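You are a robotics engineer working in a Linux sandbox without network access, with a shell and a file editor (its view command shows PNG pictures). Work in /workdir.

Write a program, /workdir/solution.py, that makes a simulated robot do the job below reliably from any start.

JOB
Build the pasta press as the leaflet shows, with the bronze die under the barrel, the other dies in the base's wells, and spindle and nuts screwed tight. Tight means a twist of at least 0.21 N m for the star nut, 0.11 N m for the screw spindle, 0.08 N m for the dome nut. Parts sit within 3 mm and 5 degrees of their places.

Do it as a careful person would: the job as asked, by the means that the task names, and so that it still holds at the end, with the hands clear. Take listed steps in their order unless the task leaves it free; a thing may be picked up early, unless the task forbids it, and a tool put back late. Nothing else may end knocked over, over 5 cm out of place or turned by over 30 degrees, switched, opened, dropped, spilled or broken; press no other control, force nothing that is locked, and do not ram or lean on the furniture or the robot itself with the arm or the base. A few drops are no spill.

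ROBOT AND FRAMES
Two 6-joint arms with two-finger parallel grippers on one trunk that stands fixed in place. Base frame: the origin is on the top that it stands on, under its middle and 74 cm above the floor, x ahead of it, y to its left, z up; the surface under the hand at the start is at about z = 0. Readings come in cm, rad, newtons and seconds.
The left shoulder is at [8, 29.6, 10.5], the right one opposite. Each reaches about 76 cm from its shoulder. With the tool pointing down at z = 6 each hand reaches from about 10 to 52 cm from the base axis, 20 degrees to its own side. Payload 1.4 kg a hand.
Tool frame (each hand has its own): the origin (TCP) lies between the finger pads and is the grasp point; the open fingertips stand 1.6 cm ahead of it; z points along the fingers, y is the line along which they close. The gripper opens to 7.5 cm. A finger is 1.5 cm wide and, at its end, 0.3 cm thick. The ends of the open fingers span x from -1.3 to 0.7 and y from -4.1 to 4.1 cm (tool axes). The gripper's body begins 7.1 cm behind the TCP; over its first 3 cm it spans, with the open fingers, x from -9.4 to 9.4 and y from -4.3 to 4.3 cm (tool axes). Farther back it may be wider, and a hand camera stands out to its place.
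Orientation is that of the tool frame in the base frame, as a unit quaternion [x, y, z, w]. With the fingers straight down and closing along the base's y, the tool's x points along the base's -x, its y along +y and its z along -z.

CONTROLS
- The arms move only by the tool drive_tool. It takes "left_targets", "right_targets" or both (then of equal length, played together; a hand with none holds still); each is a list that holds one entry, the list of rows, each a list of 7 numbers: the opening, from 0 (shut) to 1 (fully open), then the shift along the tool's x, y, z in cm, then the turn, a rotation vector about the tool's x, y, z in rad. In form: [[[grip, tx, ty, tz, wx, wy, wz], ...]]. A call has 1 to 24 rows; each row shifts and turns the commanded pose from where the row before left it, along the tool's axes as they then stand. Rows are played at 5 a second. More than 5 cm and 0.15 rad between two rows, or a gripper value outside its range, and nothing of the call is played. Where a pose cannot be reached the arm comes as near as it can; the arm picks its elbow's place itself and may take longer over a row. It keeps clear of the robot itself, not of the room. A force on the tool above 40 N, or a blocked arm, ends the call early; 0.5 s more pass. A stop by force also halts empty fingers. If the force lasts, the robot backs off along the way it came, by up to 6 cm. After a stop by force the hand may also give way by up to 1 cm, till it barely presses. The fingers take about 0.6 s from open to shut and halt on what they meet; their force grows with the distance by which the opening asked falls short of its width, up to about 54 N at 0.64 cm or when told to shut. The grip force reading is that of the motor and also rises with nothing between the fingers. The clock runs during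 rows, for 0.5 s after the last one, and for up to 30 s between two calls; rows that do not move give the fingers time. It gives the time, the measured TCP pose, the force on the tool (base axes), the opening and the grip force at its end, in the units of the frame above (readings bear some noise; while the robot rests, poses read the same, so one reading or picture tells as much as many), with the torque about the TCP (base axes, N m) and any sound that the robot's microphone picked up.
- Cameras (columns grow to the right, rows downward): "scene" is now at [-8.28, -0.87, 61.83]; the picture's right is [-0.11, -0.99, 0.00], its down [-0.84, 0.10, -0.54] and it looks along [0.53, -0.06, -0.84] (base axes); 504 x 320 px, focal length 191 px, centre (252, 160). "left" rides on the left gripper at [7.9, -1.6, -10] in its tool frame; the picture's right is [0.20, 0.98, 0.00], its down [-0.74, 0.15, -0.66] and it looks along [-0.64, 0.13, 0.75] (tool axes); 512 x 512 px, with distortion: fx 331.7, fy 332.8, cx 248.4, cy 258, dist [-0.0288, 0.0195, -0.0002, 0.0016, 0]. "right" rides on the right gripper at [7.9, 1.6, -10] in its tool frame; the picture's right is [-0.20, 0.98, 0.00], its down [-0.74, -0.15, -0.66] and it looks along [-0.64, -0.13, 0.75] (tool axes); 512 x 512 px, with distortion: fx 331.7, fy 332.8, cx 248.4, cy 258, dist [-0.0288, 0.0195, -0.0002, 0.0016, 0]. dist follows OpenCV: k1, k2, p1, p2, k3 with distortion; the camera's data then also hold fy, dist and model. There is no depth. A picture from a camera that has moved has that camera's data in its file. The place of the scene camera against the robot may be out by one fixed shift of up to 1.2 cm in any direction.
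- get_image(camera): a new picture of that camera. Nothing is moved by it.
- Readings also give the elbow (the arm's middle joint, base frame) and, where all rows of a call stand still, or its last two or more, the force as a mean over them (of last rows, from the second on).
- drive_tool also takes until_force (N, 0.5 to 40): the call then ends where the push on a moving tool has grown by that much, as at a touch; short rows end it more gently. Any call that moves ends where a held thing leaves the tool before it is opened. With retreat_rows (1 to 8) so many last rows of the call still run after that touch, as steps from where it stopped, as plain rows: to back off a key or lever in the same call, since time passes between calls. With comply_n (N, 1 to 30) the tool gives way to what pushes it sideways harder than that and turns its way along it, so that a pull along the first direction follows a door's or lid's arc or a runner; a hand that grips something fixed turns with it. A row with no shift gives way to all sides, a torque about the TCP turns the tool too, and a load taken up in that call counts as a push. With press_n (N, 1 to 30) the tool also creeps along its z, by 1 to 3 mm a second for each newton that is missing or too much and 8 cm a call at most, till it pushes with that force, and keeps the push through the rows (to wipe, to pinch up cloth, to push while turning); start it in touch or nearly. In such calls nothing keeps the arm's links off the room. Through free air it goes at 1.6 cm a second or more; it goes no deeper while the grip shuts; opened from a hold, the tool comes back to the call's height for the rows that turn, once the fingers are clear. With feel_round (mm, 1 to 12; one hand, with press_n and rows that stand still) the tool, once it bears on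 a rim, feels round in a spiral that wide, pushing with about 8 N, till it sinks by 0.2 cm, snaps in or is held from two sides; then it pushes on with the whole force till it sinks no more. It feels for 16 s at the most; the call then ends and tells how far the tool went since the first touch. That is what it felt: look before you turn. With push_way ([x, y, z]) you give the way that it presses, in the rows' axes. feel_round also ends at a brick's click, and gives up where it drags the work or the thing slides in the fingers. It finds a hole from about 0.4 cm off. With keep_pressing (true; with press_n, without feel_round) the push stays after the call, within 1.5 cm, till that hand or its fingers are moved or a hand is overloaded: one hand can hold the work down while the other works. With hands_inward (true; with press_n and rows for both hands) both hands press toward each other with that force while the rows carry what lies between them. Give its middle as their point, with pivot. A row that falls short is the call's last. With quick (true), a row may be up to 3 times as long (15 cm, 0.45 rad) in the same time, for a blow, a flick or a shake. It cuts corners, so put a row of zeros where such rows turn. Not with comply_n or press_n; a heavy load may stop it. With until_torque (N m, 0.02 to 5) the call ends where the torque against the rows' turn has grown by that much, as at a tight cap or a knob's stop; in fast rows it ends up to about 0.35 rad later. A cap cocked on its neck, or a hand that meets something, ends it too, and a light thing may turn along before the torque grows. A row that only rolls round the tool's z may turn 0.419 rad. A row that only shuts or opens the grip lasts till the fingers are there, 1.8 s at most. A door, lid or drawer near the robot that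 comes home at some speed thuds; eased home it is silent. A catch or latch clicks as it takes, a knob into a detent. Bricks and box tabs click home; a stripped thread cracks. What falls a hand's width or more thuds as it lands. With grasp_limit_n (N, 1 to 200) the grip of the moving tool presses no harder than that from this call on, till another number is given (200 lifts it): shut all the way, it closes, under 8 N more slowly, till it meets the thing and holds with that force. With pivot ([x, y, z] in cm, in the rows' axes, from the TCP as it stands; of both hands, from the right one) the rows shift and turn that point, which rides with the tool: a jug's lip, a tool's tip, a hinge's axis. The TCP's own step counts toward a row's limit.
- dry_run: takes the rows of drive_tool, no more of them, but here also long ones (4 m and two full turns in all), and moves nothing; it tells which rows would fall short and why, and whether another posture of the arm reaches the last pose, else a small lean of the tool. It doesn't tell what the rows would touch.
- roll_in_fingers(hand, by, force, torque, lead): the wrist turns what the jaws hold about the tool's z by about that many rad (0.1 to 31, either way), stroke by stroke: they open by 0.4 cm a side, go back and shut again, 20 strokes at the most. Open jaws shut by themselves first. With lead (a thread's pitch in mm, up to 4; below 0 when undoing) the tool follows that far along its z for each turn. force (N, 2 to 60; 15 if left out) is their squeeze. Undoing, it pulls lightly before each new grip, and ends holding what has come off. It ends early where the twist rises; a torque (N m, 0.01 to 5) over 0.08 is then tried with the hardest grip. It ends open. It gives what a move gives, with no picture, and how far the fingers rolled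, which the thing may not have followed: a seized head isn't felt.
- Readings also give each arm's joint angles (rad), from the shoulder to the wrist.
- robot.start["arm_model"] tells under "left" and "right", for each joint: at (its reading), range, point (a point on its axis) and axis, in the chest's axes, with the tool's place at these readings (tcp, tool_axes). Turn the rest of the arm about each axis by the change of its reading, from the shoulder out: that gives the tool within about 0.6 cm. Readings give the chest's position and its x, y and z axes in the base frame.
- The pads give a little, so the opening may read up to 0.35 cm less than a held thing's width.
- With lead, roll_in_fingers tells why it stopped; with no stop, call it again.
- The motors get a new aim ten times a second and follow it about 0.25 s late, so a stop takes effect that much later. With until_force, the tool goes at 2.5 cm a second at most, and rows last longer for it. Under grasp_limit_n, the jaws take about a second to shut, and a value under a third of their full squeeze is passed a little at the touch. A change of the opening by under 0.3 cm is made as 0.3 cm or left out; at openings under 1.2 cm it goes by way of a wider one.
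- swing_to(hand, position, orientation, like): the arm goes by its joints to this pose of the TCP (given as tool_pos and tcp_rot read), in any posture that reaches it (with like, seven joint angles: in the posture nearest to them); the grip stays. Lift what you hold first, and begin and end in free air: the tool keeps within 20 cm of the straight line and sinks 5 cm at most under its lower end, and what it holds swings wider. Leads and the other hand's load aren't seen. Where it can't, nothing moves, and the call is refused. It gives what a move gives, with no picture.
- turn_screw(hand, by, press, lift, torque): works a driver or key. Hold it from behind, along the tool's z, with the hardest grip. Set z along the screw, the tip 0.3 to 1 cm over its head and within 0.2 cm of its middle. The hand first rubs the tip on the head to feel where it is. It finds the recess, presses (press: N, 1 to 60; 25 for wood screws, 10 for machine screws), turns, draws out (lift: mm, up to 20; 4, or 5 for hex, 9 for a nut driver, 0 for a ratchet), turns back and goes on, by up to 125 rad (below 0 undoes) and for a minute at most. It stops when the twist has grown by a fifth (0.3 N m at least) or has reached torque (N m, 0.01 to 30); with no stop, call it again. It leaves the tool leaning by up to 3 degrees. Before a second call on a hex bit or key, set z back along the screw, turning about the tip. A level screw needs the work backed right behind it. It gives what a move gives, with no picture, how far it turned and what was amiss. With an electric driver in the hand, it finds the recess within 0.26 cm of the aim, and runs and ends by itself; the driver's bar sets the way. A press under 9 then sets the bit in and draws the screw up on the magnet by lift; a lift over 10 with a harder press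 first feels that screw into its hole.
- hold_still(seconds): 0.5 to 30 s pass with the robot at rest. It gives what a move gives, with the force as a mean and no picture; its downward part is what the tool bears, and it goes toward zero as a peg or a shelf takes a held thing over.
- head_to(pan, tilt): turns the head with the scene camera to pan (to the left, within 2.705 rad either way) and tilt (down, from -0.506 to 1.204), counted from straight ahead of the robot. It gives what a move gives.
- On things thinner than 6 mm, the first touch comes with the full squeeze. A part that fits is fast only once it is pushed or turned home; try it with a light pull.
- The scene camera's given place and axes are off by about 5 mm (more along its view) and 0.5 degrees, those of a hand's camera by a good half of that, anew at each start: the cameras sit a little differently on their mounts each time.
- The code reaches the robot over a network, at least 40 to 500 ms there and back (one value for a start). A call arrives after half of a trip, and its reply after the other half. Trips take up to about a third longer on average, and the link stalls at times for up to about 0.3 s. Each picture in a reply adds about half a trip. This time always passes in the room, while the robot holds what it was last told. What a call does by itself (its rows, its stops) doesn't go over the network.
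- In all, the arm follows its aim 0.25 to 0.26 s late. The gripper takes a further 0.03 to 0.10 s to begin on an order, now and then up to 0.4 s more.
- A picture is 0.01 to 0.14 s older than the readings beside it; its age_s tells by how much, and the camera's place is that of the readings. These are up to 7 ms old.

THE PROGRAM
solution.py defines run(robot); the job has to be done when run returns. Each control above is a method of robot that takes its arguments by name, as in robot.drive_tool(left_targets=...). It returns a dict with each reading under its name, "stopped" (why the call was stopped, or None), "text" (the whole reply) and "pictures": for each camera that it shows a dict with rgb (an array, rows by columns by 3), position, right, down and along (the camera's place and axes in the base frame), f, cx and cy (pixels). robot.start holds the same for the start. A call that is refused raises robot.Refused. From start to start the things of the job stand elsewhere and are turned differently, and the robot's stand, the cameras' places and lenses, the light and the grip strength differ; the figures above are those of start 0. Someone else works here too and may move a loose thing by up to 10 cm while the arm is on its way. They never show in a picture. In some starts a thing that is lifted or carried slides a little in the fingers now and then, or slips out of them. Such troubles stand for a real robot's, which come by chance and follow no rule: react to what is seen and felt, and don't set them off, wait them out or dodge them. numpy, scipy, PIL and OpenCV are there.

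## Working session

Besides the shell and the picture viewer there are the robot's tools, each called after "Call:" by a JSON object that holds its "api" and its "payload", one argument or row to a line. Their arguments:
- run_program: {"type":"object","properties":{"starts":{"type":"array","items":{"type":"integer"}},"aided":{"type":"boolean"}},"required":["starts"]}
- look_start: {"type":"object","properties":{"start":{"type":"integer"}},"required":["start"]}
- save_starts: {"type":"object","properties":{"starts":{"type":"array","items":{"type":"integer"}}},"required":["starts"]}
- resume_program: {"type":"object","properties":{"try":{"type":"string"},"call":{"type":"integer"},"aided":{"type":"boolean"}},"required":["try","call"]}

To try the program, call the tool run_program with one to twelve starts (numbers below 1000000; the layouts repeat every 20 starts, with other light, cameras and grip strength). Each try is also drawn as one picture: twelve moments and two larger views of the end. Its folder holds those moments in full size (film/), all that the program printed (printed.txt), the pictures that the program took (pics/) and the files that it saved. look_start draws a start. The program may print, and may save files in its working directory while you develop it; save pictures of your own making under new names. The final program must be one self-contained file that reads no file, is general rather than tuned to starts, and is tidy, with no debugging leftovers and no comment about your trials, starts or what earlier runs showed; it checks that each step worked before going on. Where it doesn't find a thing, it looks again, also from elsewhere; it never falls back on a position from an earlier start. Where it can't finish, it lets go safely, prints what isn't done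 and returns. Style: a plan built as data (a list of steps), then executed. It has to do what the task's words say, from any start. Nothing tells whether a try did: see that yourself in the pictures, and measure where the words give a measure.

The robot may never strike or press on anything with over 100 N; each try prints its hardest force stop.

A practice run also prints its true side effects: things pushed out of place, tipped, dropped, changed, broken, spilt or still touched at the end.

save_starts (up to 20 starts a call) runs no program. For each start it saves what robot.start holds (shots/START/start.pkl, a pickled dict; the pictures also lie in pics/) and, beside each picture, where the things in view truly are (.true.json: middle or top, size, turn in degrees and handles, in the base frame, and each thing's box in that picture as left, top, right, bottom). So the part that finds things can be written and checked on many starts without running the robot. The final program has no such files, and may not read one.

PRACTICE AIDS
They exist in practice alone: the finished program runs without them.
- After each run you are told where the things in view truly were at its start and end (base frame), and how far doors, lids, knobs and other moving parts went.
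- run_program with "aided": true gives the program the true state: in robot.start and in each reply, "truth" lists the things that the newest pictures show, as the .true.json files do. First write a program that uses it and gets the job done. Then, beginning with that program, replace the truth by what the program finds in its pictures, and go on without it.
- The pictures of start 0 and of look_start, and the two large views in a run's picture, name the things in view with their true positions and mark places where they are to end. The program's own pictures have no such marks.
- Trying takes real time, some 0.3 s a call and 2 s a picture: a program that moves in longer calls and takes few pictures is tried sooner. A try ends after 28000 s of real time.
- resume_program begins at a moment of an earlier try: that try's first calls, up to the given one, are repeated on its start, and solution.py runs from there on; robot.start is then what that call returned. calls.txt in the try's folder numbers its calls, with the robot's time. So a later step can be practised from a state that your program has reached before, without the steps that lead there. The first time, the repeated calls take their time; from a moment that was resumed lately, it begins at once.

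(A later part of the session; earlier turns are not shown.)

```bash
cd /workdir; for r in 412 406 411 402; do echo == $r; awk '/STEP 13 /,0' runs/035_start$r/log.txt | grep -B1 -A0 "STOPPED\|more\|check\|stroke\|started\|TROUBLE\|NOTE" | grep -v "look\|^--\|travel\|slack\|approach" | cut -c1-135 | grep -v "STOPPED stopped in row .*torque"; done
```

```text
== 412
 522 1100.3 started [0.03 0.73 0.  ]
 522 1100.3 stroke right 70.00 126.27 6.30
 582 1263.7    turned 16 False 125.95 -0.02 0.14 2.77
 585 1272.3    turned 17 True 57.58 -0.06 -0.40 2.77
 586 1273.4    more -0.42 0.14 0.13
 587 1274.5    more 0.42 0.43 0.13
 588 1275.5    more 1.20 0.48 0.13
 592 1279.9 check [ 0.01 -0.01  0.  ] -0.08
 619 1324.6 started [0.02 0.73 0.  ]
 619 1324.6 stroke left 50.00 114.27 6.30
 688 1488.7    turned 18 True 41.47 -0.03 -0.39 2.81
 689 1489.8    more -0.28 0.21 0.11
 690 1490.9    more 0.34 0.40 0.11
 691 1492.0    more 1.43 0.44 0.11
 692 1493.0    more 2.71 0.45 0.11
 693 1494.1    more 3.74 0.47 0.11
 697 1498.6 check [ 0.02 -0.    0.  ] -0.04
 735 1570.2 started [0.01 1.09 0.  ]
 735 1570.2 stroke left 50.00 114.27 5.00
 805 1731.7    turned 18 True 63.08 0.06 0.01 3.16
 806 1732.7    more 0.01 0.27 0.11
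 807 1733.8    more 0.35 0.72 0.11
 811 1738.5 check [0.01 0.02 0.  ] 0.03
 847 1802.8 check [0.04 0.03 0.  ]
 876 1862.4 started [0.01 0.78 0.  ]
 876 1862.4 stroke left 70.00 108.27 5.90
 945 2022.9    turned 18 False 107.33 0.20 0.13 2.42
 948 2028.4    turned 19 True 41.46 0.17 -0.17 2.50
 949 2029.5    more -5.98 0.13 0.09
 950 2030.5    more -4.84 0.16 0.09
 951 2031.6    more -3.81 0.16 0.09
 952 2032.7    more -2.81 0.20 0.09
 953 2033.8    more -1.16 0.19 0.09
 954 2034.9    more -0.04 0.20 0.09
 955 2036.0    more 0.82 0.21 0.09
 956 2037.1    more 2.17 0.20 0.09
 957 2038.1    more 3.13 0.22 0.09
 958 2039.2    more 4.43 0.20 0.09
 959 2040.2    more 5.34 0.16 0.09
 960 2041.3    more 7.05 0.24 0.09
 961 2042.4    more 8.03 0.17 0.09
 962 2043.5    more 9.03 0.45 0.09
 963 2045.2 TROUBLE the left arm fell short
 968 2055.5 stroke right 70.00 114.27 5.90
 977 2072.5    turned 0 True 3.91 0.15 -0.05 2.38
 978 2073.5    more -2.45 0.49 0.12
 979 2074.6    more -2.04 0.87 0.12
 983 2079.1 check [0.03 0.13 0.  ] 0.15
== 406
 451  906.8 started [0.03 0.71 0.  ]
 451  906.8 stroke left 40.00 114.27 6.30
 512 1048.5    turned 16 False 114.07 0.05 0.13 2.77
 515 1057.6    turned 17 True 102.25 0.01 -0.33 2.77
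 516 1058.6    more 0.01 0.14 0.14
 517 1059.7    more 0.59 0.49 0.14
 518 1060.7    more 1.59 0.50 0.14
 522 1065.9 check [0.02 0.05 0.  ] -0.03
 522 1065.9 STEP 14 star nut
 522 1065.9 TROUBLE no hand can bring the star nut to its place
 569 1180.5 started [0.01 0.72 0.  ]
 569 1180.5 stroke left 40.00 120.27 6.30
 629 1327.6    turned 16 False 119.29 0.02 0.14 2.77
 632 1337.7    turned 17 True 103.03 -0.02 -0.26 2.77
 633 1338.7    more -0.24 0.13 0.12
 634 1339.7    more 0.02 0.29 0.12
 635 1340.8    more 0.91 0.43 0.12
 636 1341.8    more 2.62 0.45 0.12
 637 1342.9    more 3.27 0.33 0.12
 638 1343.9    more 4.42 0.51 0.12
 642 1348.6 check [ 0.02 -0.01  0.  ] -0.06
 675 1411.1 started [0.   1.09 0.  ]
 675 1411.1 stroke left 50.00 120.27 5.00
 734 1545.6    turned 16 False 119.53 0.12 0.12 3.11
 737 1553.1    turned 17 True 70.78 0.06 -0.28 3.14
 738 1554.1    more -0.85 0.09 0.11
 739 1555.2    more -0.32 0.27 0.11
 740 1556.2    more 0.66 0.33 0.11
 741 1557.3    more 1.11 0.83 0.11
 745 1561.8 check [0.01 0.03 0.  ] 0.03
 783 1632.8 check [0.03 0.03 0.  ]
 829 1728.6 started [0.01 0.78 0.  ]
 829 1728.6 stroke left 70.00 114.27 5.90
 899 1886.6    turned 18 True 111.03 0.17 -0.02 2.35
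 900 1887.6    more 0.10 0.88 0.12
 901 1888.7    more 1.19 0.92 0.12
 905 1892.8 check [0.01 0.06 0.  ] 0.14
== 411
 493  964.6 started [0.04 0.68 0.  ]
 493  964.6 stroke right 40.00 114.27 6.30
 562 1120.6    turned 18 True 17.24 -0.03 -0.22 2.94
 563 1121.5    more -0.29 0.16 0.12
 564 1122.5    more -0.08 0.43 0.12
 565 1123.5    more 1.05 0.44 0.12
 566 1124.5    more 1.87 0.47 0.12
 567 1125.5    more 3.19 0.47 0.12
 571 1129.9 check [ 0.03 -0.03  0.  ] -0.04
 600 1177.0 started [0.02 0.72 0.  ]
 600 1177.0 stroke right 50.00 120.27 6.30
 661 1320.0    turned 16 False 119.90 0.02 0.13 2.77
 664 1329.5    turned 17 True 102.46 -0.03 -0.43 2.77
 665 1330.4    more -0.27 0.16 0.10
 666 1331.4    more -0.03 0.41 0.10
 667 1332.4    more 1.45 0.44 0.10
 668 1333.4    more 2.68 0.42 0.10
 669 1334.4    more 4.01 0.53 0.10
 673 1338.8 check [ 0.01 -0.    0.  ] -0.06
 708 1405.4 started [0.01 1.07 0.  ]
 708 1405.4 stroke right 40.00 114.27 5.80
 777 1557.6    turned 18 True 52.10 0.06 -0.30 3.12
 778 1558.6    more -0.91 0.00 0.11
 779 1559.5    more -0.41 0.24 0.11
 780 1560.5    more 0.50 0.28 0.11
 781 1561.5    more 1.12 0.27 0.11
 782 1562.5    more 2.05 0.48 0.11
 786 1567.3 check [0.01 0.02 0.  ] 0.03
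 814 1615.7 check [0.02 0.03 0.  ]
 841 1668.0 started [0.01 0.77 0.  ]
 841 1668.0 stroke right 70.00 114.27 5.90
 911 1821.6    turned 18 True 94.71 0.17 -0.07 2.42
 912 1822.6    more -2.05 0.67 0.09
 913 1823.6    more -1.44 0.96 0.09
 917 1827.4 check [0.02 0.06 0.  ] 0.14
== 402
 500  999.6 started [0.03 0.73 0.  ]
 500  999.6 stroke left 40.00 108.27 6.30
 569 1152.3    turned 18 False 107.35 0.01 0.17 3.18
 572 1162.2    turned 19 True 105.15 -0.03 -0.42 2.77
 573 1163.2    more -0.70 -0.15 0.13
 574 1164.1    more -0.70 0.29 0.13
 575 1165.1    more 0.01 0.49 0.13
 576 1166.1    more 1.30 0.55 0.13
 580 1170.6 check [0.02 0.   0.  ] -0.06
 625 1254.8 started [0.01 0.72 0.  ]
 625 1254.8 stroke left 50.00 114.27 6.30
 685 1390.2    turned 16 False 113.75 0.05 0.15 2.78
 688 1399.4    turned 17 True 108.56 0.01 -0.47 2.78
 689 1400.4    more -0.47 0.06 0.12
 690 1401.4    more -0.42 0.35 0.12
 691 1402.3    more 0.75 0.47 0.12
 692 1403.3    more 2.25 0.41 0.12
 693 1404.3    more 3.38 0.55 0.12
 697 1408.8 check [ 0.01 -0.01  0.  ] -0.03
 734 1475.3 started [0.01 1.08 0.  ]
 734 1475.3 stroke left 50.00 114.27 5.00
 802 1622.0    turned 18 True 68.04 0.06 -0.28 3.10
 803 1622.9    more -0.67 -0.05 0.11
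 804 1623.9    more -0.53 0.19 0.11
 805 1624.9    more 0.63 0.31 0.11
 806 1625.8    more 1.39 0.48 0.11
 810 1630.4 check [0.   0.03 0.  ] 0.03
 851 1703.5 check [0.04 0.03 0.  ]
 883 1768.3 started [0.01 0.78 0.  ]
 883 1768.3 stroke left 60.00 108.27 5.90
 952 1918.5    turned 18 False 107.56 0.20 0.13 2.48
 955 1924.3    turned 19 True 71.15 0.17 -0.18 2.48
 956 1925.3    more -4.77 0.09 0.10
 957 1926.2    more -3.88 0.18 0.10
 958 1927.2    more -2.80 0.19 0.10
 959 1928.2    more -1.62 0.22 0.10
 960 1929.2    more -0.94 0.22 0.10
 961 1930.1    more 0.11 0.25 0.10
 962 1931.1    more 1.27 0.22 0.10
 963 1932.1    more 2.07 0.26 0.10
 964 1933.1    more 3.08 0.24 0.10
 965 1934.0    more 4.69 0.26 0.10
 966 1935.0    more 5.33 0.25 0.10
 967 1936.0    more 7.13 0.25 0.10
 968 1937.0    more 8.30 0.24 0.10
 969 1937.9    more 9.18 0.32 0.10
 970 1938.9    more 10.27 0.27 0.10
 971 1940.9 TROUBLE the left arm fell short
 976 1950.4 stroke right 70.00 114.27 5.90
 986 1968.3    turned 0 True 25.84 0.14 -0.12 2.48
 987 1969.3    more -4.76 -0.02 0.12
 988 1970.3    more -4.02 0.26 0.12
 989 1971.4    more -3.21 0.28 0.12
 990 1972.4    more -2.03 0.27 0.12
 991 1973.4    more -0.72 0.28 0.12
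 992 1974.3    more 0.64 0.26 0.12
 993 1975.3    more 1.13 0.20 0.12
 994 1976.4    more 2.47 0.28 0.12
 995 1977.3    more 3.82 0.25 0.12
 996 1978.3    more 5.16 0.24 0.12
 997 1979.3    more 5.85 0.27 0.12
 998 1980.2    more 7.20 0.25 0.12
 999 1981.2    more 8.38 0.25 0.12
1000 1982.2    more 8.95 0.64 0.12
1004 1986.0 check [0.02 0.06 0.  ] 0.13
```

```bash
cd /workdir; ls; wc -l src/*.py; cat build.py
```

```text
build.py
dev
pics
runs
shots
solution.py
src
src_v27
src_v29
src_v31
src_v32
src_v35
start0
tmp
   220 src/10_geometry.py
   116 src/20_parts.py
    50 src/25_plan.py
   291 src/30_vision.py
   108 src/40_belief.py
   414 src/50_arm.py
   421 src/60_world.py
   177 src/70_planner.py
   108 src/75_scout.py
   453 src/80_job.py
  2358 total
import glob,sys
src=''.join(open(f).read() for f in sorted(glob.glob('/workdir/src/*.py')))
open('/workdir/dev/press.py','w').write(src)
clean=''.join(l for l in src.splitlines(True) if '# DEBUG' not in l)
RECORDER='''

class Recorder:
    """Passes calls on to the robot and keeps a record of them, for as long as there is time."""

    def __init__(self, robot, seconds):
        self.robot, self.start, self.Refused = robot, robot.start, robot.Refused
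        self.file, self.end = open('record.pkl', 'wb'), time.time() + seconds
        self.write('start', {}, robot.start)

    def write(self, name, arguments, reply):
        pickle.dump((name, arguments, zlib.compress(pickle.dumps(reply), 1), time.time()), self.file)
        self.file.flush()

    def __getattr__(self, name):
        def call(**arguments):
            if time.time() > self.end:
                raise TimeoutError
            try:
                reply = getattr(self.robot, name)(**arguments)
            except self.Refused as refusal:
                self.write(name, arguments, str(refusal))
                raise
            self.write(name, arguments, reply)
            return reply
        return call


def run(robot):
    try:
        build(Recorder(robot, %s))
    except TimeoutError:
        print('Stopped, as the time is up.')
'''
if len(sys.argv)>1 and sys.argv[1]=='final': open('/workdir/solution.py','w').write(clean)
elif len(sys.argv)>1 and sys.argv[1]=='record':
    open('/workdir/solution.py','w').write(clean.replace('\ndef run(robot):','\ndef build(robot):').replace('\nfrom collections','\nimport pickle\nimport time\nimport zlib\nfrom collections',1)+RECORDER%sys.argv[2])
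elif len(sys.argv)>1: open('/workdir/solution.py','w').write(f"import sys\nsys.path.insert(0,'/workdir/dev')\nfrom {sys.argv[1]} import run\n")
```

```bash
cd /workdir; cat src/80_job.py
```

```text
# ---------------------------------------------------------------- handling the parts

HOVER = 0.5  # how far above its entry a part is lined up
SLIP = np.array([0.12, 0.02, 0.12, 0.004, 0.03, 0.004])  # how a part may sit in the fingers, about the pad
SETTLED = np.array([0.07, 0.07, 0.05, 0.005, 0.005, 0.01])  # how a part lies on its seat
AIMS = [ORIGIN, ORIGIN, *0.11 * ring(5)[[0, 2, 4, 1, 3]]]  # at which a part is tried, from the middle of its entry


class Fitter(Scout):
    """Takes parts and puts them in their places."""

    def __init__(self, robot):
        super().__init__(robot)
        self.planner = Planner(self.world)
        self.grasp = None  # by which a part is held

    def seat(self, step, turn=0.0, height=0.0):
        """The pose of a part at a height above its seat."""
        return self.world.the(step.onto).pose @ shift(*step.seat) @ upright(z=height, yaw=turn)

    def miss(self, step, thing):
        """How far a part is from its seat: sideways, in height, and in tilt."""
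        T = inv(self.seat(step)) @ thing.pose
        return norm(T[:2, 3]), T[2, 3], norm(T[:2, 2])

    def height(self, step, thing):
        return self.miss(step, thing)[1]

    def tool(self, step, height, offset=ORIGIN):
        """The pose of the tool that holds its part at a height above the seat."""
        return shift(*offset) @ self.seat(step, self.grasp.turn, height) @ inv(self.grasp.arm.load.relative)

    # Taking and letting go.

    def hover(self, thing, grasp):
        """Brings the open hand over a thing and looks. Tells whether the grasp can still be had."""
        arm, heights, width = grasp.arm, (0, lift_for(thing)), opening(grasp, 0.8)
        low, high = (arm.reach(shift(z=height) @ thing.pose @ grasp.hold) for height in heights)
        self.go(arm, high, [low], width)
        thing.loosen(standing(thing.kind, 0.1, 0.02, 0))
        self.inspect([arm], thing)
        return self.planner.strain(arm, thing.pose @ grasp.hold, heights, width, self.world.obstacles([thing])) < np.inf

    def take(self, thing, grasp):
        """Comes down on a thing and shuts the fingers. From then on it rides with the hand, midway between them."""
        arm = grasp.arm

        def tool(height):
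            return shift(z=height) @ thing.pose @ grasp.hold
        arm.slide(tool(lift_for(thing) - 1))
        arm.slide(tool(1.0))
        arm.confirm()
        self.inspect([arm], thing)
        arm.approach(tool(0), [0.2, 0.2, 0.12])
        arm.confirm()
        arm.set_width(0)
        log('gripped', arm.width, 'off', twist(inv(tool(0)) @ arm.pose))  # DEBUG
        if abs(arm.width - grasp.width) > 0.6:
            self.world.forget(thing)
            raise Trouble(f'the fingers missed the {thing.name}')
        relative = inv(arm.pose) @ thing.pose
        thing.home, thing.thread = (thing.parent, thing.relative), None
        thing.put(arm, shift(y=-(relative @ grasp.hold @ PAD)[1, 3]) @ relative, np.zeros(6))
        arm.load, self.grasp = thing, grasp
        self.doubt_hold(SLIP + [0, 0.03, 0, 0.01, 0, 0.01])

    def doubt_hold(self, spread=SLIP):
        thing = self.grasp.arm.load
        thing.loosen(lever(inv(thing.relative) @ PAD, ORIGIN) @ np.diag(spread))

    def let_go(self, parent, relative, spread):
        arm, width = self.grasp.arm, opening(self.grasp, 0.4)
        arm.load.put(parent, relative, spread)
        arm.load = self.grasp = None
        arm.set_width(width)

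    def set_down(self, spot):
        """Stands the held thing on the table."""
        arm, thing = self.grasp.arm, self.grasp.arm.load

        def tool(height):
            return shift(z=height) @ spot @ inv(thing.relative)
        self.go(arm, arm.reach(tool(3)), [arm.reach(tool(0))])
        self.doubt_hold()
        self.glance([arm], thing)
        arm.slide(tool(0.8))
        arm.slide(tool(-0.1), step=0.3)
        self.let_go(None, upright(*thing.pose[:2, 3], 0, yaw_of(thing.pose)), standing(thing.kind, 0.2, 0.05))
        self.inspect([arm], thing)

    def candidates(self, step):
        """The parts that a step may use: one that is at the press already, or else the loose ones."""
        loose = [thing for thing in self.world.things if thing.name == step.part and not thing.mounted]
        return [thing for thing in loose if thing.root.name == 'base'] or loose

    def fetch(self, step):
        """Ends with a part of this step in a hand that can put it in place."""
        for _ in range(6):
            _, thing, grasp, spot = self.planner.choose(step, self.candidates(step), self.seat(step))
            log('grasp', grasp.arm.name, grasp.cost, grasp.tilt, spot is not None)  # DEBUG
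            if not self.hover(thing, grasp):
                continue
            lift, at_press = lift_for(thing), thing.root.name == 'base'
            self.take(thing, grasp)
            if not at_press:
                grasp.arm.lift(lift, step=0.8)
            if spot is None:
                return
            self.set_down(spot @ upright(yaw=grasp.turn))
        raise Trouble(f'no hand gets hold of the {step.part}')

    # Fitting.

    def post_watcher(self, step, readings):
        """Brings the other hand to where it sees the part and its entry from the side. Returns the hands that look."""
        world, arm = self.world, self.grasp.arm
        watcher, skin = arm.partner, arm.load.kind.skin[arm.load.kind.skin[:, 2] < 2.5]
        points = apply(self.seat(step, self.grasp.turn, step.entry + HOVER),
                       np.concatenate([skin, skin[skin[:, 2] < 0.1] - [0, 0, HOVER + 0.3]]))
        middle = points.mean(0)
        own = (arm.chain(readings[0])[0] @ arm.camera.relative)[:3, 3] - middle

        def merit(eye):
            ray = eye - middle
            across = norm(np.cross(own / norm(own), ray / norm(ray)))
            return across ** 2 / norm(ray) * np.exp(-3 * (ray[2] / norm(ray) - 0.35) ** 2)
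        for ranges in ((18, 30), (22, 42)):
            with suppress(Blocked):
                world.travel(watcher, world.vantage(watcher, points, ranges, merit, [arm.load, world.the(step.onto)], readings,
                                                    lambda eye: arm.hides(points, eye, readings[0])), FULL_WIDTH)
                return [arm, watcher]
        log('no watcher')  # DEBUG
        return [arm]

    def line_up(self, step, eyes, offset):
        """Brings the held part to just above its entry."""
        arm, thing, height = self.grasp.arm, self.grasp.arm.load, step.entry + HOVER
        self.doubt_hold()
        self.inspect(eyes, thing)
        for _ in range(3):
            if self.miss(step, thing)[2] > 0.04:
                arm.slide(self.tool(step, height + 1, offset), step=0.5)
            arm.approach(self.tool(step, height, offset), [0.08, 0.08, 0.2])
            self.inspect(eyes, thing)
            miss = twist(inv(shift(*offset) @ self.seat(step, self.grasp.turn, height)) @ thing.pose)
            log('miss', miss, 'sd', self.world.doubt(thing, self.world.the(step.onto)))  # DEBUG
            if norm(miss[:2]) < 0.1 and norm(miss[3:5]) < 0.02 and (thing.kind.fold != 2 or abs(miss[5]) < 0.01):
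                break

    def guided(self, step):
        """Whether the held part has gone onto or into its guide."""
        aside, height, _ = self.miss(step, self.grasp.arm.load)
        if height < step.entry - 0.55:
            return aside < 2
        return aside < 0.15 and height < ((step.short + step.entry) / 2 if step.pitch else step.short + 0.28)

    def present(self, step):
        """Carries the held part to its entry and starts it there. Returns the hands that look at it."""
        arm, thing, turn = self.grasp.arm, self.grasp.arm.load, self.grasp.turn
        busy = [arm.reach(self.tool(step, height)) for height in step.heights[::-1]]
        if step.pitch:
            busy += [arm.solve(self.seat(step, turn - size, step.short) @ inv(thing.relative)) for size in (0.5, 1.0)]
        busy = [q for q in busy if q is not None]
        self.go(arm, busy[0], busy)
        eyes = self.post_watcher(step, busy)
        depth = max(step.entry - 0.9, step.end)
        for offset in AIMS:
            self.line_up(step, eyes, offset)
            arm.lift(depth - self.height(step, thing), step=0.25)
            log('in', self.height(step, thing) - depth)  # DEBUG
            if self.height(step, thing) > max(depth + 0.25, step.short + 0.1):
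                arm.wiggle(0.25)
                log('wiggled', self.height(step, thing) - depth)  # DEBUG
            self.doubt_hold()
            self.inspect(eyes, thing)
            log('seen', twist(inv(self.seat(step, turn, depth)) @ thing.pose))  # DEBUG
            if self.guided(step):
                return eyes
        raise Trouble(f'the {thing.name} does not go in')

    def lower(self, step):
        """Slides the held part down its guide, to where it is let go or its thread takes."""
        arm, thing = self.grasp.arm, self.grasp.arm.load
        if arm.adrift:  # a stop has left it cocked
            arm.slide(self.tool(step, self.height(step, thing) + 0.2) @ shift(z=-0.2), step=0.3)
            arm.realign()
        if self.height(step, thing) > step.end + 1.1:
            top, bottom = (self.tool(step, height) @ shift(z=-step.draw)
                           for height in (self.height(step, thing) - 0.5, step.end + 0.6))
            arm.follow(arm.line(0.6, top, bottom), until_force=15)
        if self.height(step, thing) > step.end + 0.2:
            arm.slide(self.tool(step, step.end), step=0.3)
        if self.height(step, thing) > step.short + 0.4:
            arm.wiggle(0.2)
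        log('down', twist(inv(self.seat(step, self.grasp.turn, step.short)) @ thing.pose))  # DEBUG
        if self.height(step, thing) > step.short + 0.7:
            raise Trouble(f'the {thing.name} sticks on its way down')

    def seated(self, step, thing):
        aside, height, tilt = self.miss(step, thing)
        return aside < 0.27 and abs(height) < 0.3 and tilt < 0.075

    def mount(self, step, thing):
        """Notes that a part is in its place for good."""
        place = inv(self.world.the(step.onto).pose) @ thing.pose
        thing.put(self.world.the(step.onto), upright(*place[:2, 3], step.seat[2], yaw_of(place)),
                  standing(thing.kind, 0.04, 0.005))
        thing.mounted = True
        self.world.the('base').loosen(standing(KINDS['base'], 0.03, 0.003, 0))

    def bring(self, step):
        """Ends with a part held at the end of its guide. Returns the hands that look at it."""
        if not self.grasp:
            self.fetch(step)
        eyes = [self.grasp.arm] if self.guided(step) else self.present(step)
        self.lower(step)
        return eyes

    def insert(self, step):
        """Does a step without a thread."""
        placed = [thing for thing in self.candidates(step) if not self.grasp and self.seated(step, thing)]
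        if not placed:
            eyes = self.bring(step)
            arm, placed = self.grasp.arm, [self.grasp.arm.load]
            in_place = self.world.the(step.onto), shift(*step.seat) @ upright(yaw=self.grasp.turn), SETTLED
            self.let_go(*in_place)
            self.world.back_off(arm)
            self.inspect(eyes, placed[0])
            log('check', np.array(self.miss(step, placed[0])))  # DEBUG
            if not self.seated(step, placed[0]):
                placed[0].put(*in_place)
                self.world.forget(placed[0])  # so that it is looked at afresh, from elsewhere
                raise Trouble(f'the {step.part} does not seem to sit right')
        self.mount(step, placed[0])


# ---------------------------------------------------------------- screwing

SWIFT, BRISK, GENTLE = 0.32, 0.25, 0.1  # turns for each row


def eased(count):
    """Shares of a way, up to 1, for a move that takes count rows at full speed, but starts and ends gently."""
    steps = np.array([0.5] + [1] * int(count) + [0.5])
    return np.cumsum(steps) / steps.sum()


class Screwer(Fitter):
    """Turns threaded parts by strokes: the whole hand swings round the thread's axis."""

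    def arc(self, step, stroke, height, turns):
        """The joint readings for some turns of a stroke."""
        return [stroke.arm.reach(self.seat(step, turn, height) @ stroke.hold) for turn in turns]

    def turned(self, step, stroke):
        """How far the hand has come in a stroke."""
        middle = self.seat(step, stroke.start - stroke.size / 2)
        return stroke.size / 2 - yaw_of(inv(middle) @ stroke.arm.pose @ inv(stroke.hold))

    def twist_felt(self, step, arm):
        """The twist about the thread's axis as last read, with the arm's own friction."""
        return arm.torque[2] + np.cross((arm.pose - self.seat(step))[:3, 3] / 100, arm.force)[2]

    def swing_back(self, step, stroke, height):
        """Swings the open fingers back past the start of a stroke and up to it, so that the arm has no slack."""
        arm, size = stroke.arm, self.turned(step, stroke) + RUN_UP
        turns = np.append(RUN_UP - size * (1 - eased(abs(size) / SWIFT)), RUN_UP * np.array([1, 0.5, 0]))
        path = [arm.goal] + self.arc(step, stroke, height, stroke.start + turns)
        arm.follow(path, [stroke.opening / FULL_WIDTH] * len(path), quick=True)
        arm.trim = arm.trim + 0.6 * (arm.goal - arm.q)

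    def seize(self, thing, arm):
        """Shuts the fingers on a part that stands on its thread."""
        arm.follow([arm.goal], [0.0])
        if arm.width > thing.kind.grips[0].width + 0.4:
            arm.set_width(0)
        if abs(arm.width - thing.kind.grips[0].width) > 0.7:
            self.world.forget(thing)
            raise Trouble(f'the fingers missed the {thing.name}')

    def twist_on(self, step, stroke, height, brisk):
        """Turns the part in the fingers through a stroke. Tells whether its twist ended that."""
        turns = stroke.start - stroke.size * eased(stroke.size / (BRISK if brisk else GENTLE))
        try:
            stroke.arm.follow(self.arc(step, stroke, height, turns), quick=bool(brisk),
                              until_torque=0.36 if brisk else 0.24)
        except Halted:
            return True
        return False

    def tighten(self, step, stroke, height, idle):
        """Turns on by little steps till the twist is well over tight, or stays over it while the fingers slip.

        Tells whether it came to that.
        """
        done, spare = self.turned(step, stroke), [0.0] * 4
        for turn in stroke.start - np.arange(done + 0.02, min(done + 0.3, stroke.size + OVERRUN), 0.02):
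            stroke.arm.follow(self.arc(step, stroke, height, [turn] * 2))
            spare.append(self.twist_felt(step, stroke.arm) - idle - step.tight)
            log('   more', np.degrees(self.turned(step, stroke) - done), self.twist_felt(step, stroke.arm), idle)  # DEBUG
            if spare[-1] > 0.14 and spare[-2] > 0 or min(spare[-4:]) > 0.07:
                return True
        return False

    def reckon(self, step, thing, stroke):
        """Notes how far a stroke has brought a part down its thread."""
        turned = self.turned(step, stroke)
        thing.thread -= step.advance(turned)
        thing.put(self.world.the(step.onto), shift(*step.seat) @ upright(z=max(thing.thread, 0), yaw=stroke.start - turned),
                  standing(thing.kind, 0.03, 0.3, 0.08))

    def start_thread(self, step):
        """Sets a part on its thread and turns it as far as the hand that has brought it can. Returns part and hand."""
        eyes = self.bring(step)
        arm, thing = self.grasp.arm, self.grasp.arm.load
        stroke = Stroke(arm, inv(thing.relative), 0.0, self.grasp.turn, min(self.grasp.swing, 1.0))
        self.twist_on(step, stroke, step.end, brisk=False)
        self.let_go(None, thing.pose, np.zeros(6))
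        thing.thread = step.short
        self.reckon(step, thing, stroke)
        self.inspect(eyes, thing)
        log('started', np.array(self.miss(step, thing)))  # DEBUG
        return thing, arm

    def run_down(self, step, thing, stroke):
        """Screws a part on, stroke by stroke; some may be lost to slipping. Tells whether it got tight."""
        world, arm, frictions, lead = self.world, stroke.arm, [0.12], step.advance(stroke.size)
        for count in range(int((2 * max(thing.thread, 0) + 3 * step.pitch) / lead)):
            height = max(thing.thread, 0)
            if count % 6 == 0:
                arm.set_width(stroke.opening)
                world.study([world.look(arm)], [other for other in world.near(thing.middle, 9) if other is not thing])
            self.swing_back(step, stroke, height)
            self.seize(thing, arm)
            stopped = self.twist_on(step, stroke, height, brisk=height > lead + 0.3 * step.pitch)
            log('   turned', count, stopped, np.degrees(self.turned(step, stroke)), thing.thread, self.twist_felt(step, arm), arm.width)  # DEBUG
            frictions += [] if stopped else [self.twist_felt(step, arm)]
            tight = stopped and self.tighten(step, stroke, height, np.clip(np.median(frictions), 0.08, 0.25))
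            self.reckon(step, thing, stroke)
            if tight:
                return True
        return False

    def screw(self, step):
        """Does a step with a thread."""
        begun = [thing for thing in self.candidates(step) if thing.thread is not None and thing.root.name == 'base']
        thing, arm = (begun[0], None) if begun else self.start_thread(step)
        stroke = self.planner.stroke(thing, self.seat(step), (0, step.short), arm)
        log('stroke', stroke.arm.name, np.degrees(np.arccos(-stroke.hold[2, 2])), np.degrees(stroke.size), stroke.opening)  # DEBUG
        busy = self.arc(step, stroke, max(thing.thread, 0), stroke.start - np.linspace(0, stroke.size, 6))
        self.go(stroke.arm, busy[0], busy, stroke.opening)
        tight = self.run_down(step, thing, stroke)
        stroke.arm.set_width(stroke.opening)
        self.world.back_off(stroke.arm)
        self.glance([stroke.arm], thing)
        log('check', np.array(self.miss(step, thing)), thing.thread)  # DEBUG
        height = self.height(step, thing)
        if not tight:
            thing.thread = height if height < step.short - 0.15 else None  # or it has never caught the thread
            raise Trouble(f'the {thing.name} does not get tight')
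        if height > 0.35:
            raise Trouble(f'the {thing.name} binds before it is down')
        self.mount(step, thing)


# ---------------------------------------------------------------- the whole job

TRIES = 6


class Job(Screwer):
    """Carries out steps, and sets right what goes wrong in them."""

    def persist(self, task, action, remedy=lambda failures: None):
        """Does something, and after each failure a remedy and the same again."""
        for failures in range(TRIES):
            try:
                if failures:
                    remedy(failures)
                return action()
            except (Trouble, self.world.robot.Refused) as trouble:
                print(f'{task}: {trouble}')
                log('TROUBLE', trouble)  # DEBUG
                self.planner.blame()
        raise Trouble(f'{task} failed {TRIES} times')

    def begin(self):
        for arm in self.world.arms:
            with suppress(Halted):
                arm.rise()
        self.persist('finding the parts', self.survey)

    def do(self, step):
        action = self.screw if step.pitch else self.insert
        self.persist(f'fitting the {step.part}', lambda: action(step), lambda failures: self.recover(step, failures))

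    def free_fingers(self, step):
        """Opens fingers that are shut on nothing or on a part of the press, and takes note of a part that has fallen."""
        if self.grasp:
            arm, thing = self.grasp.arm, self.grasp.arm.load
            arm.set_width(0)
            if arm.width < self.grasp.width - 0.7:
                self.let_go(*self.landing(step, thing), standing(thing.kind, 0.2))
                thing.lost = True
        for arm in self.world.arms:
            if arm.grip == 0 and not arm.load:
                arm.set_width(min(arm.width + 1.6, FULL_WIDTH))

    def landing(self, step, thing):
        """The parent and the pose that a part most likely has once it has fallen from where it was held."""
        parent, relative = thing.home
        if self.miss(step, thing)[0] < 0.6:
            return self.world.the(step.onto), shift(*step.seat) @ upright(z=step.short * (step.pitch > 0), yaw=self.grasp.turn)
        if parent and norm((parent.pose @ relative - thing.pose)[:2, 3]) < 2:
            return parent, relative
        return None, upright(*thing.pose[:2, 3], 0, yaw_of(thing.pose))

    def recover(self, step, failures):
        """Makes ready for another try: looks at everything anew, and gives up a hold that has not served."""
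        self.free_fingers(step)
        if self.grasp and self.guided(step):
            return
        self.search()
        if self.grasp and failures > 1 and self.grasp.arm.load.kind.stands:
            self.set_down(self.planner.spot_for(self.grasp))

    def withdraw(self, step):
        """Lets go of whatever is held and takes the hands away."""
        self.free_fingers(step)
        if self.grasp and self.guided(step):
            self.let_go(*self.landing(step, self.grasp.arm.load), np.zeros(6))
        elif self.grasp:
            self.set_down(self.planner.spot_for(self.grasp))
        self.park_both()


def run(robot):
    job, done = Job(robot), 0
    try:
        job.begin()
        for step in PLAN:
            log('STEP', done, step.part)  # DEBUG
            job.do(step)
            done += 1
        print('The press is built.')
    except Trouble as trouble:
        print(f'Stopped, as {trouble}. Not done:', ', '.join(step.part for step in PLAN[done:]))
    try:
        job.persist('taking the hands away', lambda: job.withdraw(PLAN[min(done, len(PLAN) - 1)]))
    except Trouble:
        print('The hands are not clear.')
```

```bash
cd /workdir; cat src/25_plan.py; sed -n 1,414p src/50_arm.py | grep -n "adrift\|def realign\|def follow\|def absorb\|class Halted" ; sed -n '/def follow/,/def line/p' src/50_arm.py; sed -n '/def realign/,/^    def [a-z_]*(self.*):$/p' src/50_arm.py | head -40; grep -n "OVERRUN\|RUN_UP" src/*.py
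```

```text
# ---------------------------------------------------------------- the leaflet

@dataclass(frozen=True)
class Step:
    part: str
    onto: str           # the thing in whose frame the seat is given
    seat: tuple
    entry: float        # how far above its seat the part meets what guides it
    short: float = 0.0  # how far above its seat it is let go, or its thread takes
    pitch: float = 0.0  # of that thread
    tight: float = 0.0  # the twist that it is to have, N m
    draw: float = 0.0   # how far the hand holds back on the way down, as a long bore that is pushed ahead wedges

    @property
    def heights(self):
        """Heights above the seat at which the hand has to be free."""
        return np.linspace(self.short, self.entry + 1.5, 2 + int(self.entry / 3))

    @property
    def end(self):
        """The height to which the part is lowered. It is pressed on, unless it is to drop the last bit."""
        return self.short - 0.25 if self.pitch or not self.short else self.short

    def advance(self, turn):
        """How far down its thread a turn brings the part."""
        return self.pitch * turn / (2 * np.pi)


PLAN = [
    Step('white die', 'base', (WELL_X, WELL_Y, 1.8), 0.4, short=0.25),
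    Step('steel die', 'base', (WELL_X, -WELL_Y, 1.8), 0.4, short=0.25),
    Step('short pillar', 'base', (0, -ROD, 1.8), 19.8, draw=0.35),
    Step('short pillar', 'base', (0, ROD, 1.8), 19.8, draw=0.35),
    Step('die plate', 'base', (0, 0, 7.3), 14.3),
    Step('bronze die', 'die plate', (0, 0, 0.85), 0.55, short=0.2),
    Step('barrel', 'base', (0, 0, 8.7), 0.85, short=0.2),
    Step('piston', 'barrel', (0, 0, 0.85), 5.35, short=0.4),
    Step('long pillar', 'base', (0, -ROD, 8.7), 12.9, draw=0.35),
    Step('long pillar', 'base', (0, ROD, 8.7), 12.9, draw=0.35),
    Step('crosshead', 'base', (0, 0, 18.2), 3.4),
    Step('washer', 'base', (0, -ROD, 19.8), 1.8, short=0.6),
    Step('washer', 'base', (0, ROD, 19.8), 1.8, short=0.6),
    Step('star nut', 'base', (0, -ROD, 20.2), 1.4, short=0.7, pitch=0.125, tight=0.21),
    Step('star nut', 'base', (0, ROD, 20.2), 1.4, short=0.7, pitch=0.125, tight=0.21),
    Step('spindle', 'crosshead', (0, 0, -3.35), 5.45, short=1.08, pitch=0.175, tight=0.11),
    Step('wheel', 'spindle', (0, 0, 8.45), 3.45),
    Step('dome nut', 'spindle', (0, 0, 10.9), 1.0, short=0.75, pitch=0.1, tight=0.08),
]
180:        self.adrift, self.partner = False, None
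302:    def follow(self, path, grips=None, **options):
327:        self.heading, self.trim, self.adrift = np.zeros(6), np.zeros(6), True
338:            self.adrift = True
341:    def realign(self):
348:            self.command, self.adrift = pose(Rotation.from_quat(orientation).as_matrix(), position), False
    def follow(self, path, grips=None, **options):
        """Moves through joint readings, about one a row, each command leading by what friction and haste hold back."""
        rows, at = [], joints_for(self.side, self.command)
        speeds = np.gradient([self.goal, *path], axis=0)[1:] * options.get('quick', False)
        speeds[-1] = 0
        for q, speed, self.grip in zip(path, speeds, grips or [self.grip] * len(path)):
            self.heading = np.clip(self.heading + (q - self.goal) / 0.001, -1, 1)
            self.goal = q
            lead = np.clip(self.lead(q) + TRAIL * speed, JOINT_LOW + 0.002, JOINT_HIGH - 0.002)
            step = twist(inv(self.command) @ chain(self.side, lead)[0])
            count = max(norm(step[:3]) / 4.6, norm(step[3:]) / (0.43 if options.get('quick') else 0.14))
            rows += [self.row(chain(self.side, part)[0]) for part in np.linspace(at, lead, int(count) + 2)[1:]]
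            at = lead
        for first in range(0, len(rows), 24):
            reply = self.robot.drive_tool(**{self.name + '_targets': [rows[first:first + 24]]}, **options)
            self.note(reply)
            if reply['stopped'] or any('out of reach' in key for key in reply):
                self.halt(reply)
                self.partner.halt(reply)
                raise Halted(f"the {self.name} arm {reply['stopped'] or 'fell short'}")

    def halt(self, reply):
        """Notes that a stop of either arm has set the command to about where the tool is."""
        self.note(reply)
        self.command, self.goal = self.reading, self.q.copy()
        self.heading, self.trim, self.adrift = np.zeros(6), np.zeros(6), True

    @property
    def astray(self):
        """Whether the joints are farther from their command than friction explains."""
        lag, droop = friction(self.side, self.q)
        return np.any(np.abs(self.lead(self.goal) + droop - self.q) > 1.3 * lag + 0.008)

    def confirm(self):
        """Makes sure that nothing has held the hand back from its goal."""
        if norm((self.pose - self.chain(self.goal)[0])[:3, 3]) > 0.9:
            self.adrift = True
            raise Trouble(f'something is in the way of the {self.name} hand')

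    def realign(self):
        """Sets the command anew, which a stop has left known only roughly."""
        T = chain(self.side, self.lead(self.goal))[0]
        position, orientation = T[:3, 3].round(2), Rotation.from_matrix(T[:3, :3]).as_quat().round(4)
        with suppress(self.robot.Refused):  # it is tried again before the next way
            self.note(self.robot.swing_to(hand=self.name, position=position.tolist(), orientation=orientation.tolist(),
                                          like=np.insert(self.goal, 2, 0).tolist()))
            self.command, self.adrift = pose(Rotation.from_quat(orientation).as_matrix(), position), False

    def set_width(self, width):
        self.follow([self.goal] * 2, [width / FULL_WIDTH] * 2)

    def paced(self, waypoints, pace=lambda q: 2.0):
        """Readings along straight lines in joint space, at most pace(q) apart, easing into ends and corners."""
        corners = [self.goal]
        for q in waypoints:
            corners += list(np.linspace(corners[-1], q, int(sweep(q - corners[-1]) / 1.5) + 2)[1:])
        corners = np.array(corners)[np.append(True, sweep(np.diff(corners, axis=0)) > 1e-6)]
        if len(corners) < 3:
            return corners[-1:]
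        steps = sweep(np.diff(corners, axis=0))
        bends = sweep(np.diff(np.diff(corners, axis=0) / steps[:, None], axis=0))
        speeds = [0.4] + [min(pace(q), 1.5 / (bend + 0.1)) for q, bend in zip(corners[1:], bends)] + [0.4]
        marks = np.append(0, np.cumsum(steps))
        speeds = np.sqrt((np.square(speeds) + 2.0 * np.abs(marks[:, None] - marks)).min(1))
        times = np.append(0, np.cumsum(2 * steps / (speeds[1:] + speeds[:-1])))
        rows = np.linspace(0, times[-1], int(times[-1]) + 2)[1:]
        return np.column_stack([np.interp(rows, times, joint) for joint in corners.T])

    def line(self, step, *poses):
    def realign(self):
        """Sets the command anew, which a stop has left known only roughly."""
        T = chain(self.side, self.lead(self.goal))[0]
        position, orientation = T[:3, 3].round(2), Rotation.from_matrix(T[:3, :3]).as_quat().round(4)
        with suppress(self.robot.Refused):  # it is tried again before the next way
            self.note(self.robot.swing_to(hand=self.name, position=position.tolist(), orientation=orientation.tolist(),
                                          like=np.insert(self.goal, 2, 0).tolist()))
            self.command, self.adrift = pose(Rotation.from_quat(orientation).as_matrix(), position), False

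    def set_width(self, width):
src/70_planner.py:13:RUN_UP, OVERRUN = 0.06, 0.04  # by which a hand may swing past the start and the end of a stroke
src/70_planner.py:85:        return turns[np.argmax(runs)] - RUN_UP, (max(runs) - 1) * turns[1] - RUN_UP - OVERRUN
src/80_job.py:268:        arm, size = stroke.arm, self.turned(step, stroke) + RUN_UP
src/80_job.py:269:        turns = np.append(RUN_UP - size * (1 - eased(abs(size) / SWIFT)), RUN_UP * np.array([1, 0.5, 0]))
src/80_job.py:299:        for turn in stroke.start - np.arange(done + 0.02, min(done + 0.3, stroke.size + OVERRUN), 0.02):
```

```bash
cd /workdir; ls runs | tail -5; grep -v "approach\|travel\|option\|sight\|look\|slack" runs/035_start402/log.txt | sed -n '/STEP 17/,$p' | tail -50 | cut -c1-200; cat runs/035_start402/printed.txt runs/035_start406/printed.txt
```

```text
034_start317
035_start402
035_start406
035_start411
035_start412
 915 1842.2    turned 7 False 107.18 0.53 0.05 2.31
 918 1848.3    turned 8 False 107.72 0.50 0.10 2.48
 921 1854.4    turned 9 False 107.51 0.47 0.09 2.33
 924 1861.2    turned 10 False 107.68 0.44 0.10 2.46
 927 1867.5    turned 11 False 107.84 0.41 0.10 2.43
 932 1876.4    turned 12 False 107.30 0.38 0.12 2.31
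 935 1883.0    turned 13 False 107.34 0.35 0.09 2.48
 938 1889.6    turned 14 False 107.23 0.32 0.08 2.32
 941 1895.9    turned 15 False 108.21 0.29 0.11 2.46
 944 1902.8    turned 16 False 107.78 0.26 0.14 2.44
 947 1908.9    turned 17 False 107.78 0.23 0.09 2.30
 952 1918.5    turned 18 False 107.56 0.20 0.13 2.48
 955 1924.3 STOPPED stopped in row 8 (left hand): the torque grew by the amount asked; the commanded pose is now the measured one
 955 1924.3    turned 19 True 71.15 0.17 -0.18 2.48
 956 1925.3    more -4.77 0.09 0.10
 957 1926.2    more -3.88 0.18 0.10
 958 1927.2    more -2.80 0.19 0.10
 959 1928.2    more -1.62 0.22 0.10
 960 1929.2    more -0.94 0.22 0.10
 961 1930.1    more 0.11 0.25 0.10
 962 1931.1    more 1.27 0.22 0.10
 963 1932.1    more 2.07 0.26 0.10
 964 1933.1    more 3.08 0.24 0.10
 965 1934.0    more 4.69 0.26 0.10
 966 1935.0    more 5.33 0.25 0.10
 967 1936.0    more 7.13 0.25 0.10
 968 1937.0    more 8.30 0.24 0.10
 969 1937.9    more 9.18 0.32 0.10
 970 1938.9    more 10.27 0.27 0.10
 971 1940.9 TROUBLE the left arm fell short
 971 1940.9 SAVED 17 real 5665 cpu 200
 976 1950.4 stroke right 70.00 114.27 5.90
 986 1968.3 STOPPED stopped in row 4 (right hand): the torque grew by the amount asked; the commanded pose is now the measured one
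 986 1968.3    turned 0 True 25.84 0.14 -0.12 2.48
 987 1969.3    more -4.76 -0.02 0.12
 988 1970.3    more -4.02 0.26 0.12
 989 1971.4    more -3.21 0.28 0.12
 990 1972.4    more -2.03 0.27 0.12
 991 1973.4    more -0.72 0.28 0.12
 992 1974.3    more 0.64 0.26 0.12
 993 1975.3    more 1.13 0.20 0.12
 994 1976.4    more 2.47 0.28 0.12
 995 1977.3    more 3.82 0.25 0.12
 996 1978.3    more 5.16 0.24 0.12
 997 1979.3    more 5.85 0.27 0.12
 998 1980.2    more 7.20 0.25 0.12
 999 1981.2    more 8.38 0.25 0.12
1000 1982.2    more 8.95 0.64 0.12
1004 1986.0 check [0.02 0.06 0.  ] 0.13
1004 1986.0 SAVED 18 real 5821 cpu 204
fitting the dome nut: the left arm fell short
The press is built.
fitting the star nut: no hand can bring the star nut to its place
The press is built.
```

```bash
cd /workdir; for s in 406 411 412; do echo == $s; grep -v "approach\|travel\|option\|sight\|look\|slack" runs/035_start$s/log.txt | sed -n '/STEP 17/,$p' | grep -v more | grep "True\|check\|started\|TROUBLE\|down" | cut -c1-160; done; echo; grep -v "approach\|travel\|sight\|look\|slack" runs/035_start406/log.txt | grep -B14 -A10 TROUBLE | cut -c1-170
```

```text
== 406
 783 1632.8 grasp right 0.07 30 True
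 825 1723.1 down [-0.2 -0.3 0.5 mm -0.5 0.5 -0.2 deg]
 829 1728.6 started [0.01 0.78 0.  ]
 899 1886.6    turned 18 True 111.03 0.17 -0.02 2.35
 905 1892.8 check [0.01 0.06 0.  ] 0.14
== 411
 837 1662.6 down [0.2 -0.2 0.3 mm -0.5 -0.5 0.1 deg]
 841 1668.0 started [0.01 0.77 0.  ]
 911 1821.6    turned 18 True 94.71 0.17 -0.07 2.42
 917 1827.4 check [0.02 0.06 0.  ] 0.14
== 412
 872 1856.8 down [-0.4 -0.1 0.5 mm -0.5 -0.8 -0.1 deg]
 876 1862.4 started [0.01 0.78 0.  ]
 948 2028.4    turned 19 True 41.46 0.17 -0.17 2.50
 963 2045.2 TROUBLE the left arm fell short
 977 2072.5    turned 0 True 3.91 0.15 -0.05 2.38
 983 2079.1 check [0.03 0.13 0.  ] 0.15

 495 1010.1    turned 11 False 113.54 0.25 0.17 2.77
 500 1019.1    turned 12 False 114.26 0.21 0.15 2.77
 503 1026.0    turned 13 False 113.84 0.17 0.18 2.77
 506 1032.3    turned 14 False 113.71 0.13 0.09 2.80
 509 1039.2    turned 15 False 113.87 0.09 0.16 2.77
 512 1048.5    turned 16 False 114.07 0.05 0.13 2.77
 515 1057.6 STOPPED stopped in row 19 (left hand): the torque grew by the amount asked; the commanded pose is now the measured one
 515 1057.6    turned 17 True 102.25 0.01 -0.33 2.77
 516 1058.6    more 0.01 0.14 0.14
 517 1059.7    more 0.59 0.49 0.14
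 518 1060.7    more 1.59 0.50 0.14
 522 1065.9 check [0.02 0.05 0.  ] -0.03
 522 1065.9 SAVED 14 real 2865 cpu 124
 522 1065.9 STEP 14 star nut
 522 1065.9 TROUBLE no hand can bring the star nut to its place
 522 1065.9 SAVED 14 real 2865 cpu 131
 524 1078.7 grasp left 3.36 -10 True
 533 1098.6 gripped 2.77 off [0.5 0.7 1.1 mm -0.0 0.0 0.1 deg]
 534 1100.8 blocked
 542 1131.3 grasp left 0.99 35 False
 549 1145.6 gripped 2.77 off [1.5 -0.5 0.3 mm 0.1 0.3 -0.4 deg]
 561 1169.5 miss [-0.2 0.1 0.2 mm -0.2 -0.1 0.3 deg] sd [0.3 0.3 0.2 mm 0.3 0.3 0.5 deg]
 562 1173.2 in 0.21
 564 1173.2 seen [0.0 -0.0 2.5 mm -0.1 -0.3 0.3 deg]
 565 1175.8 down [0.2 0.3 0.5 mm 0.4 0.1 -0.3 deg]
```

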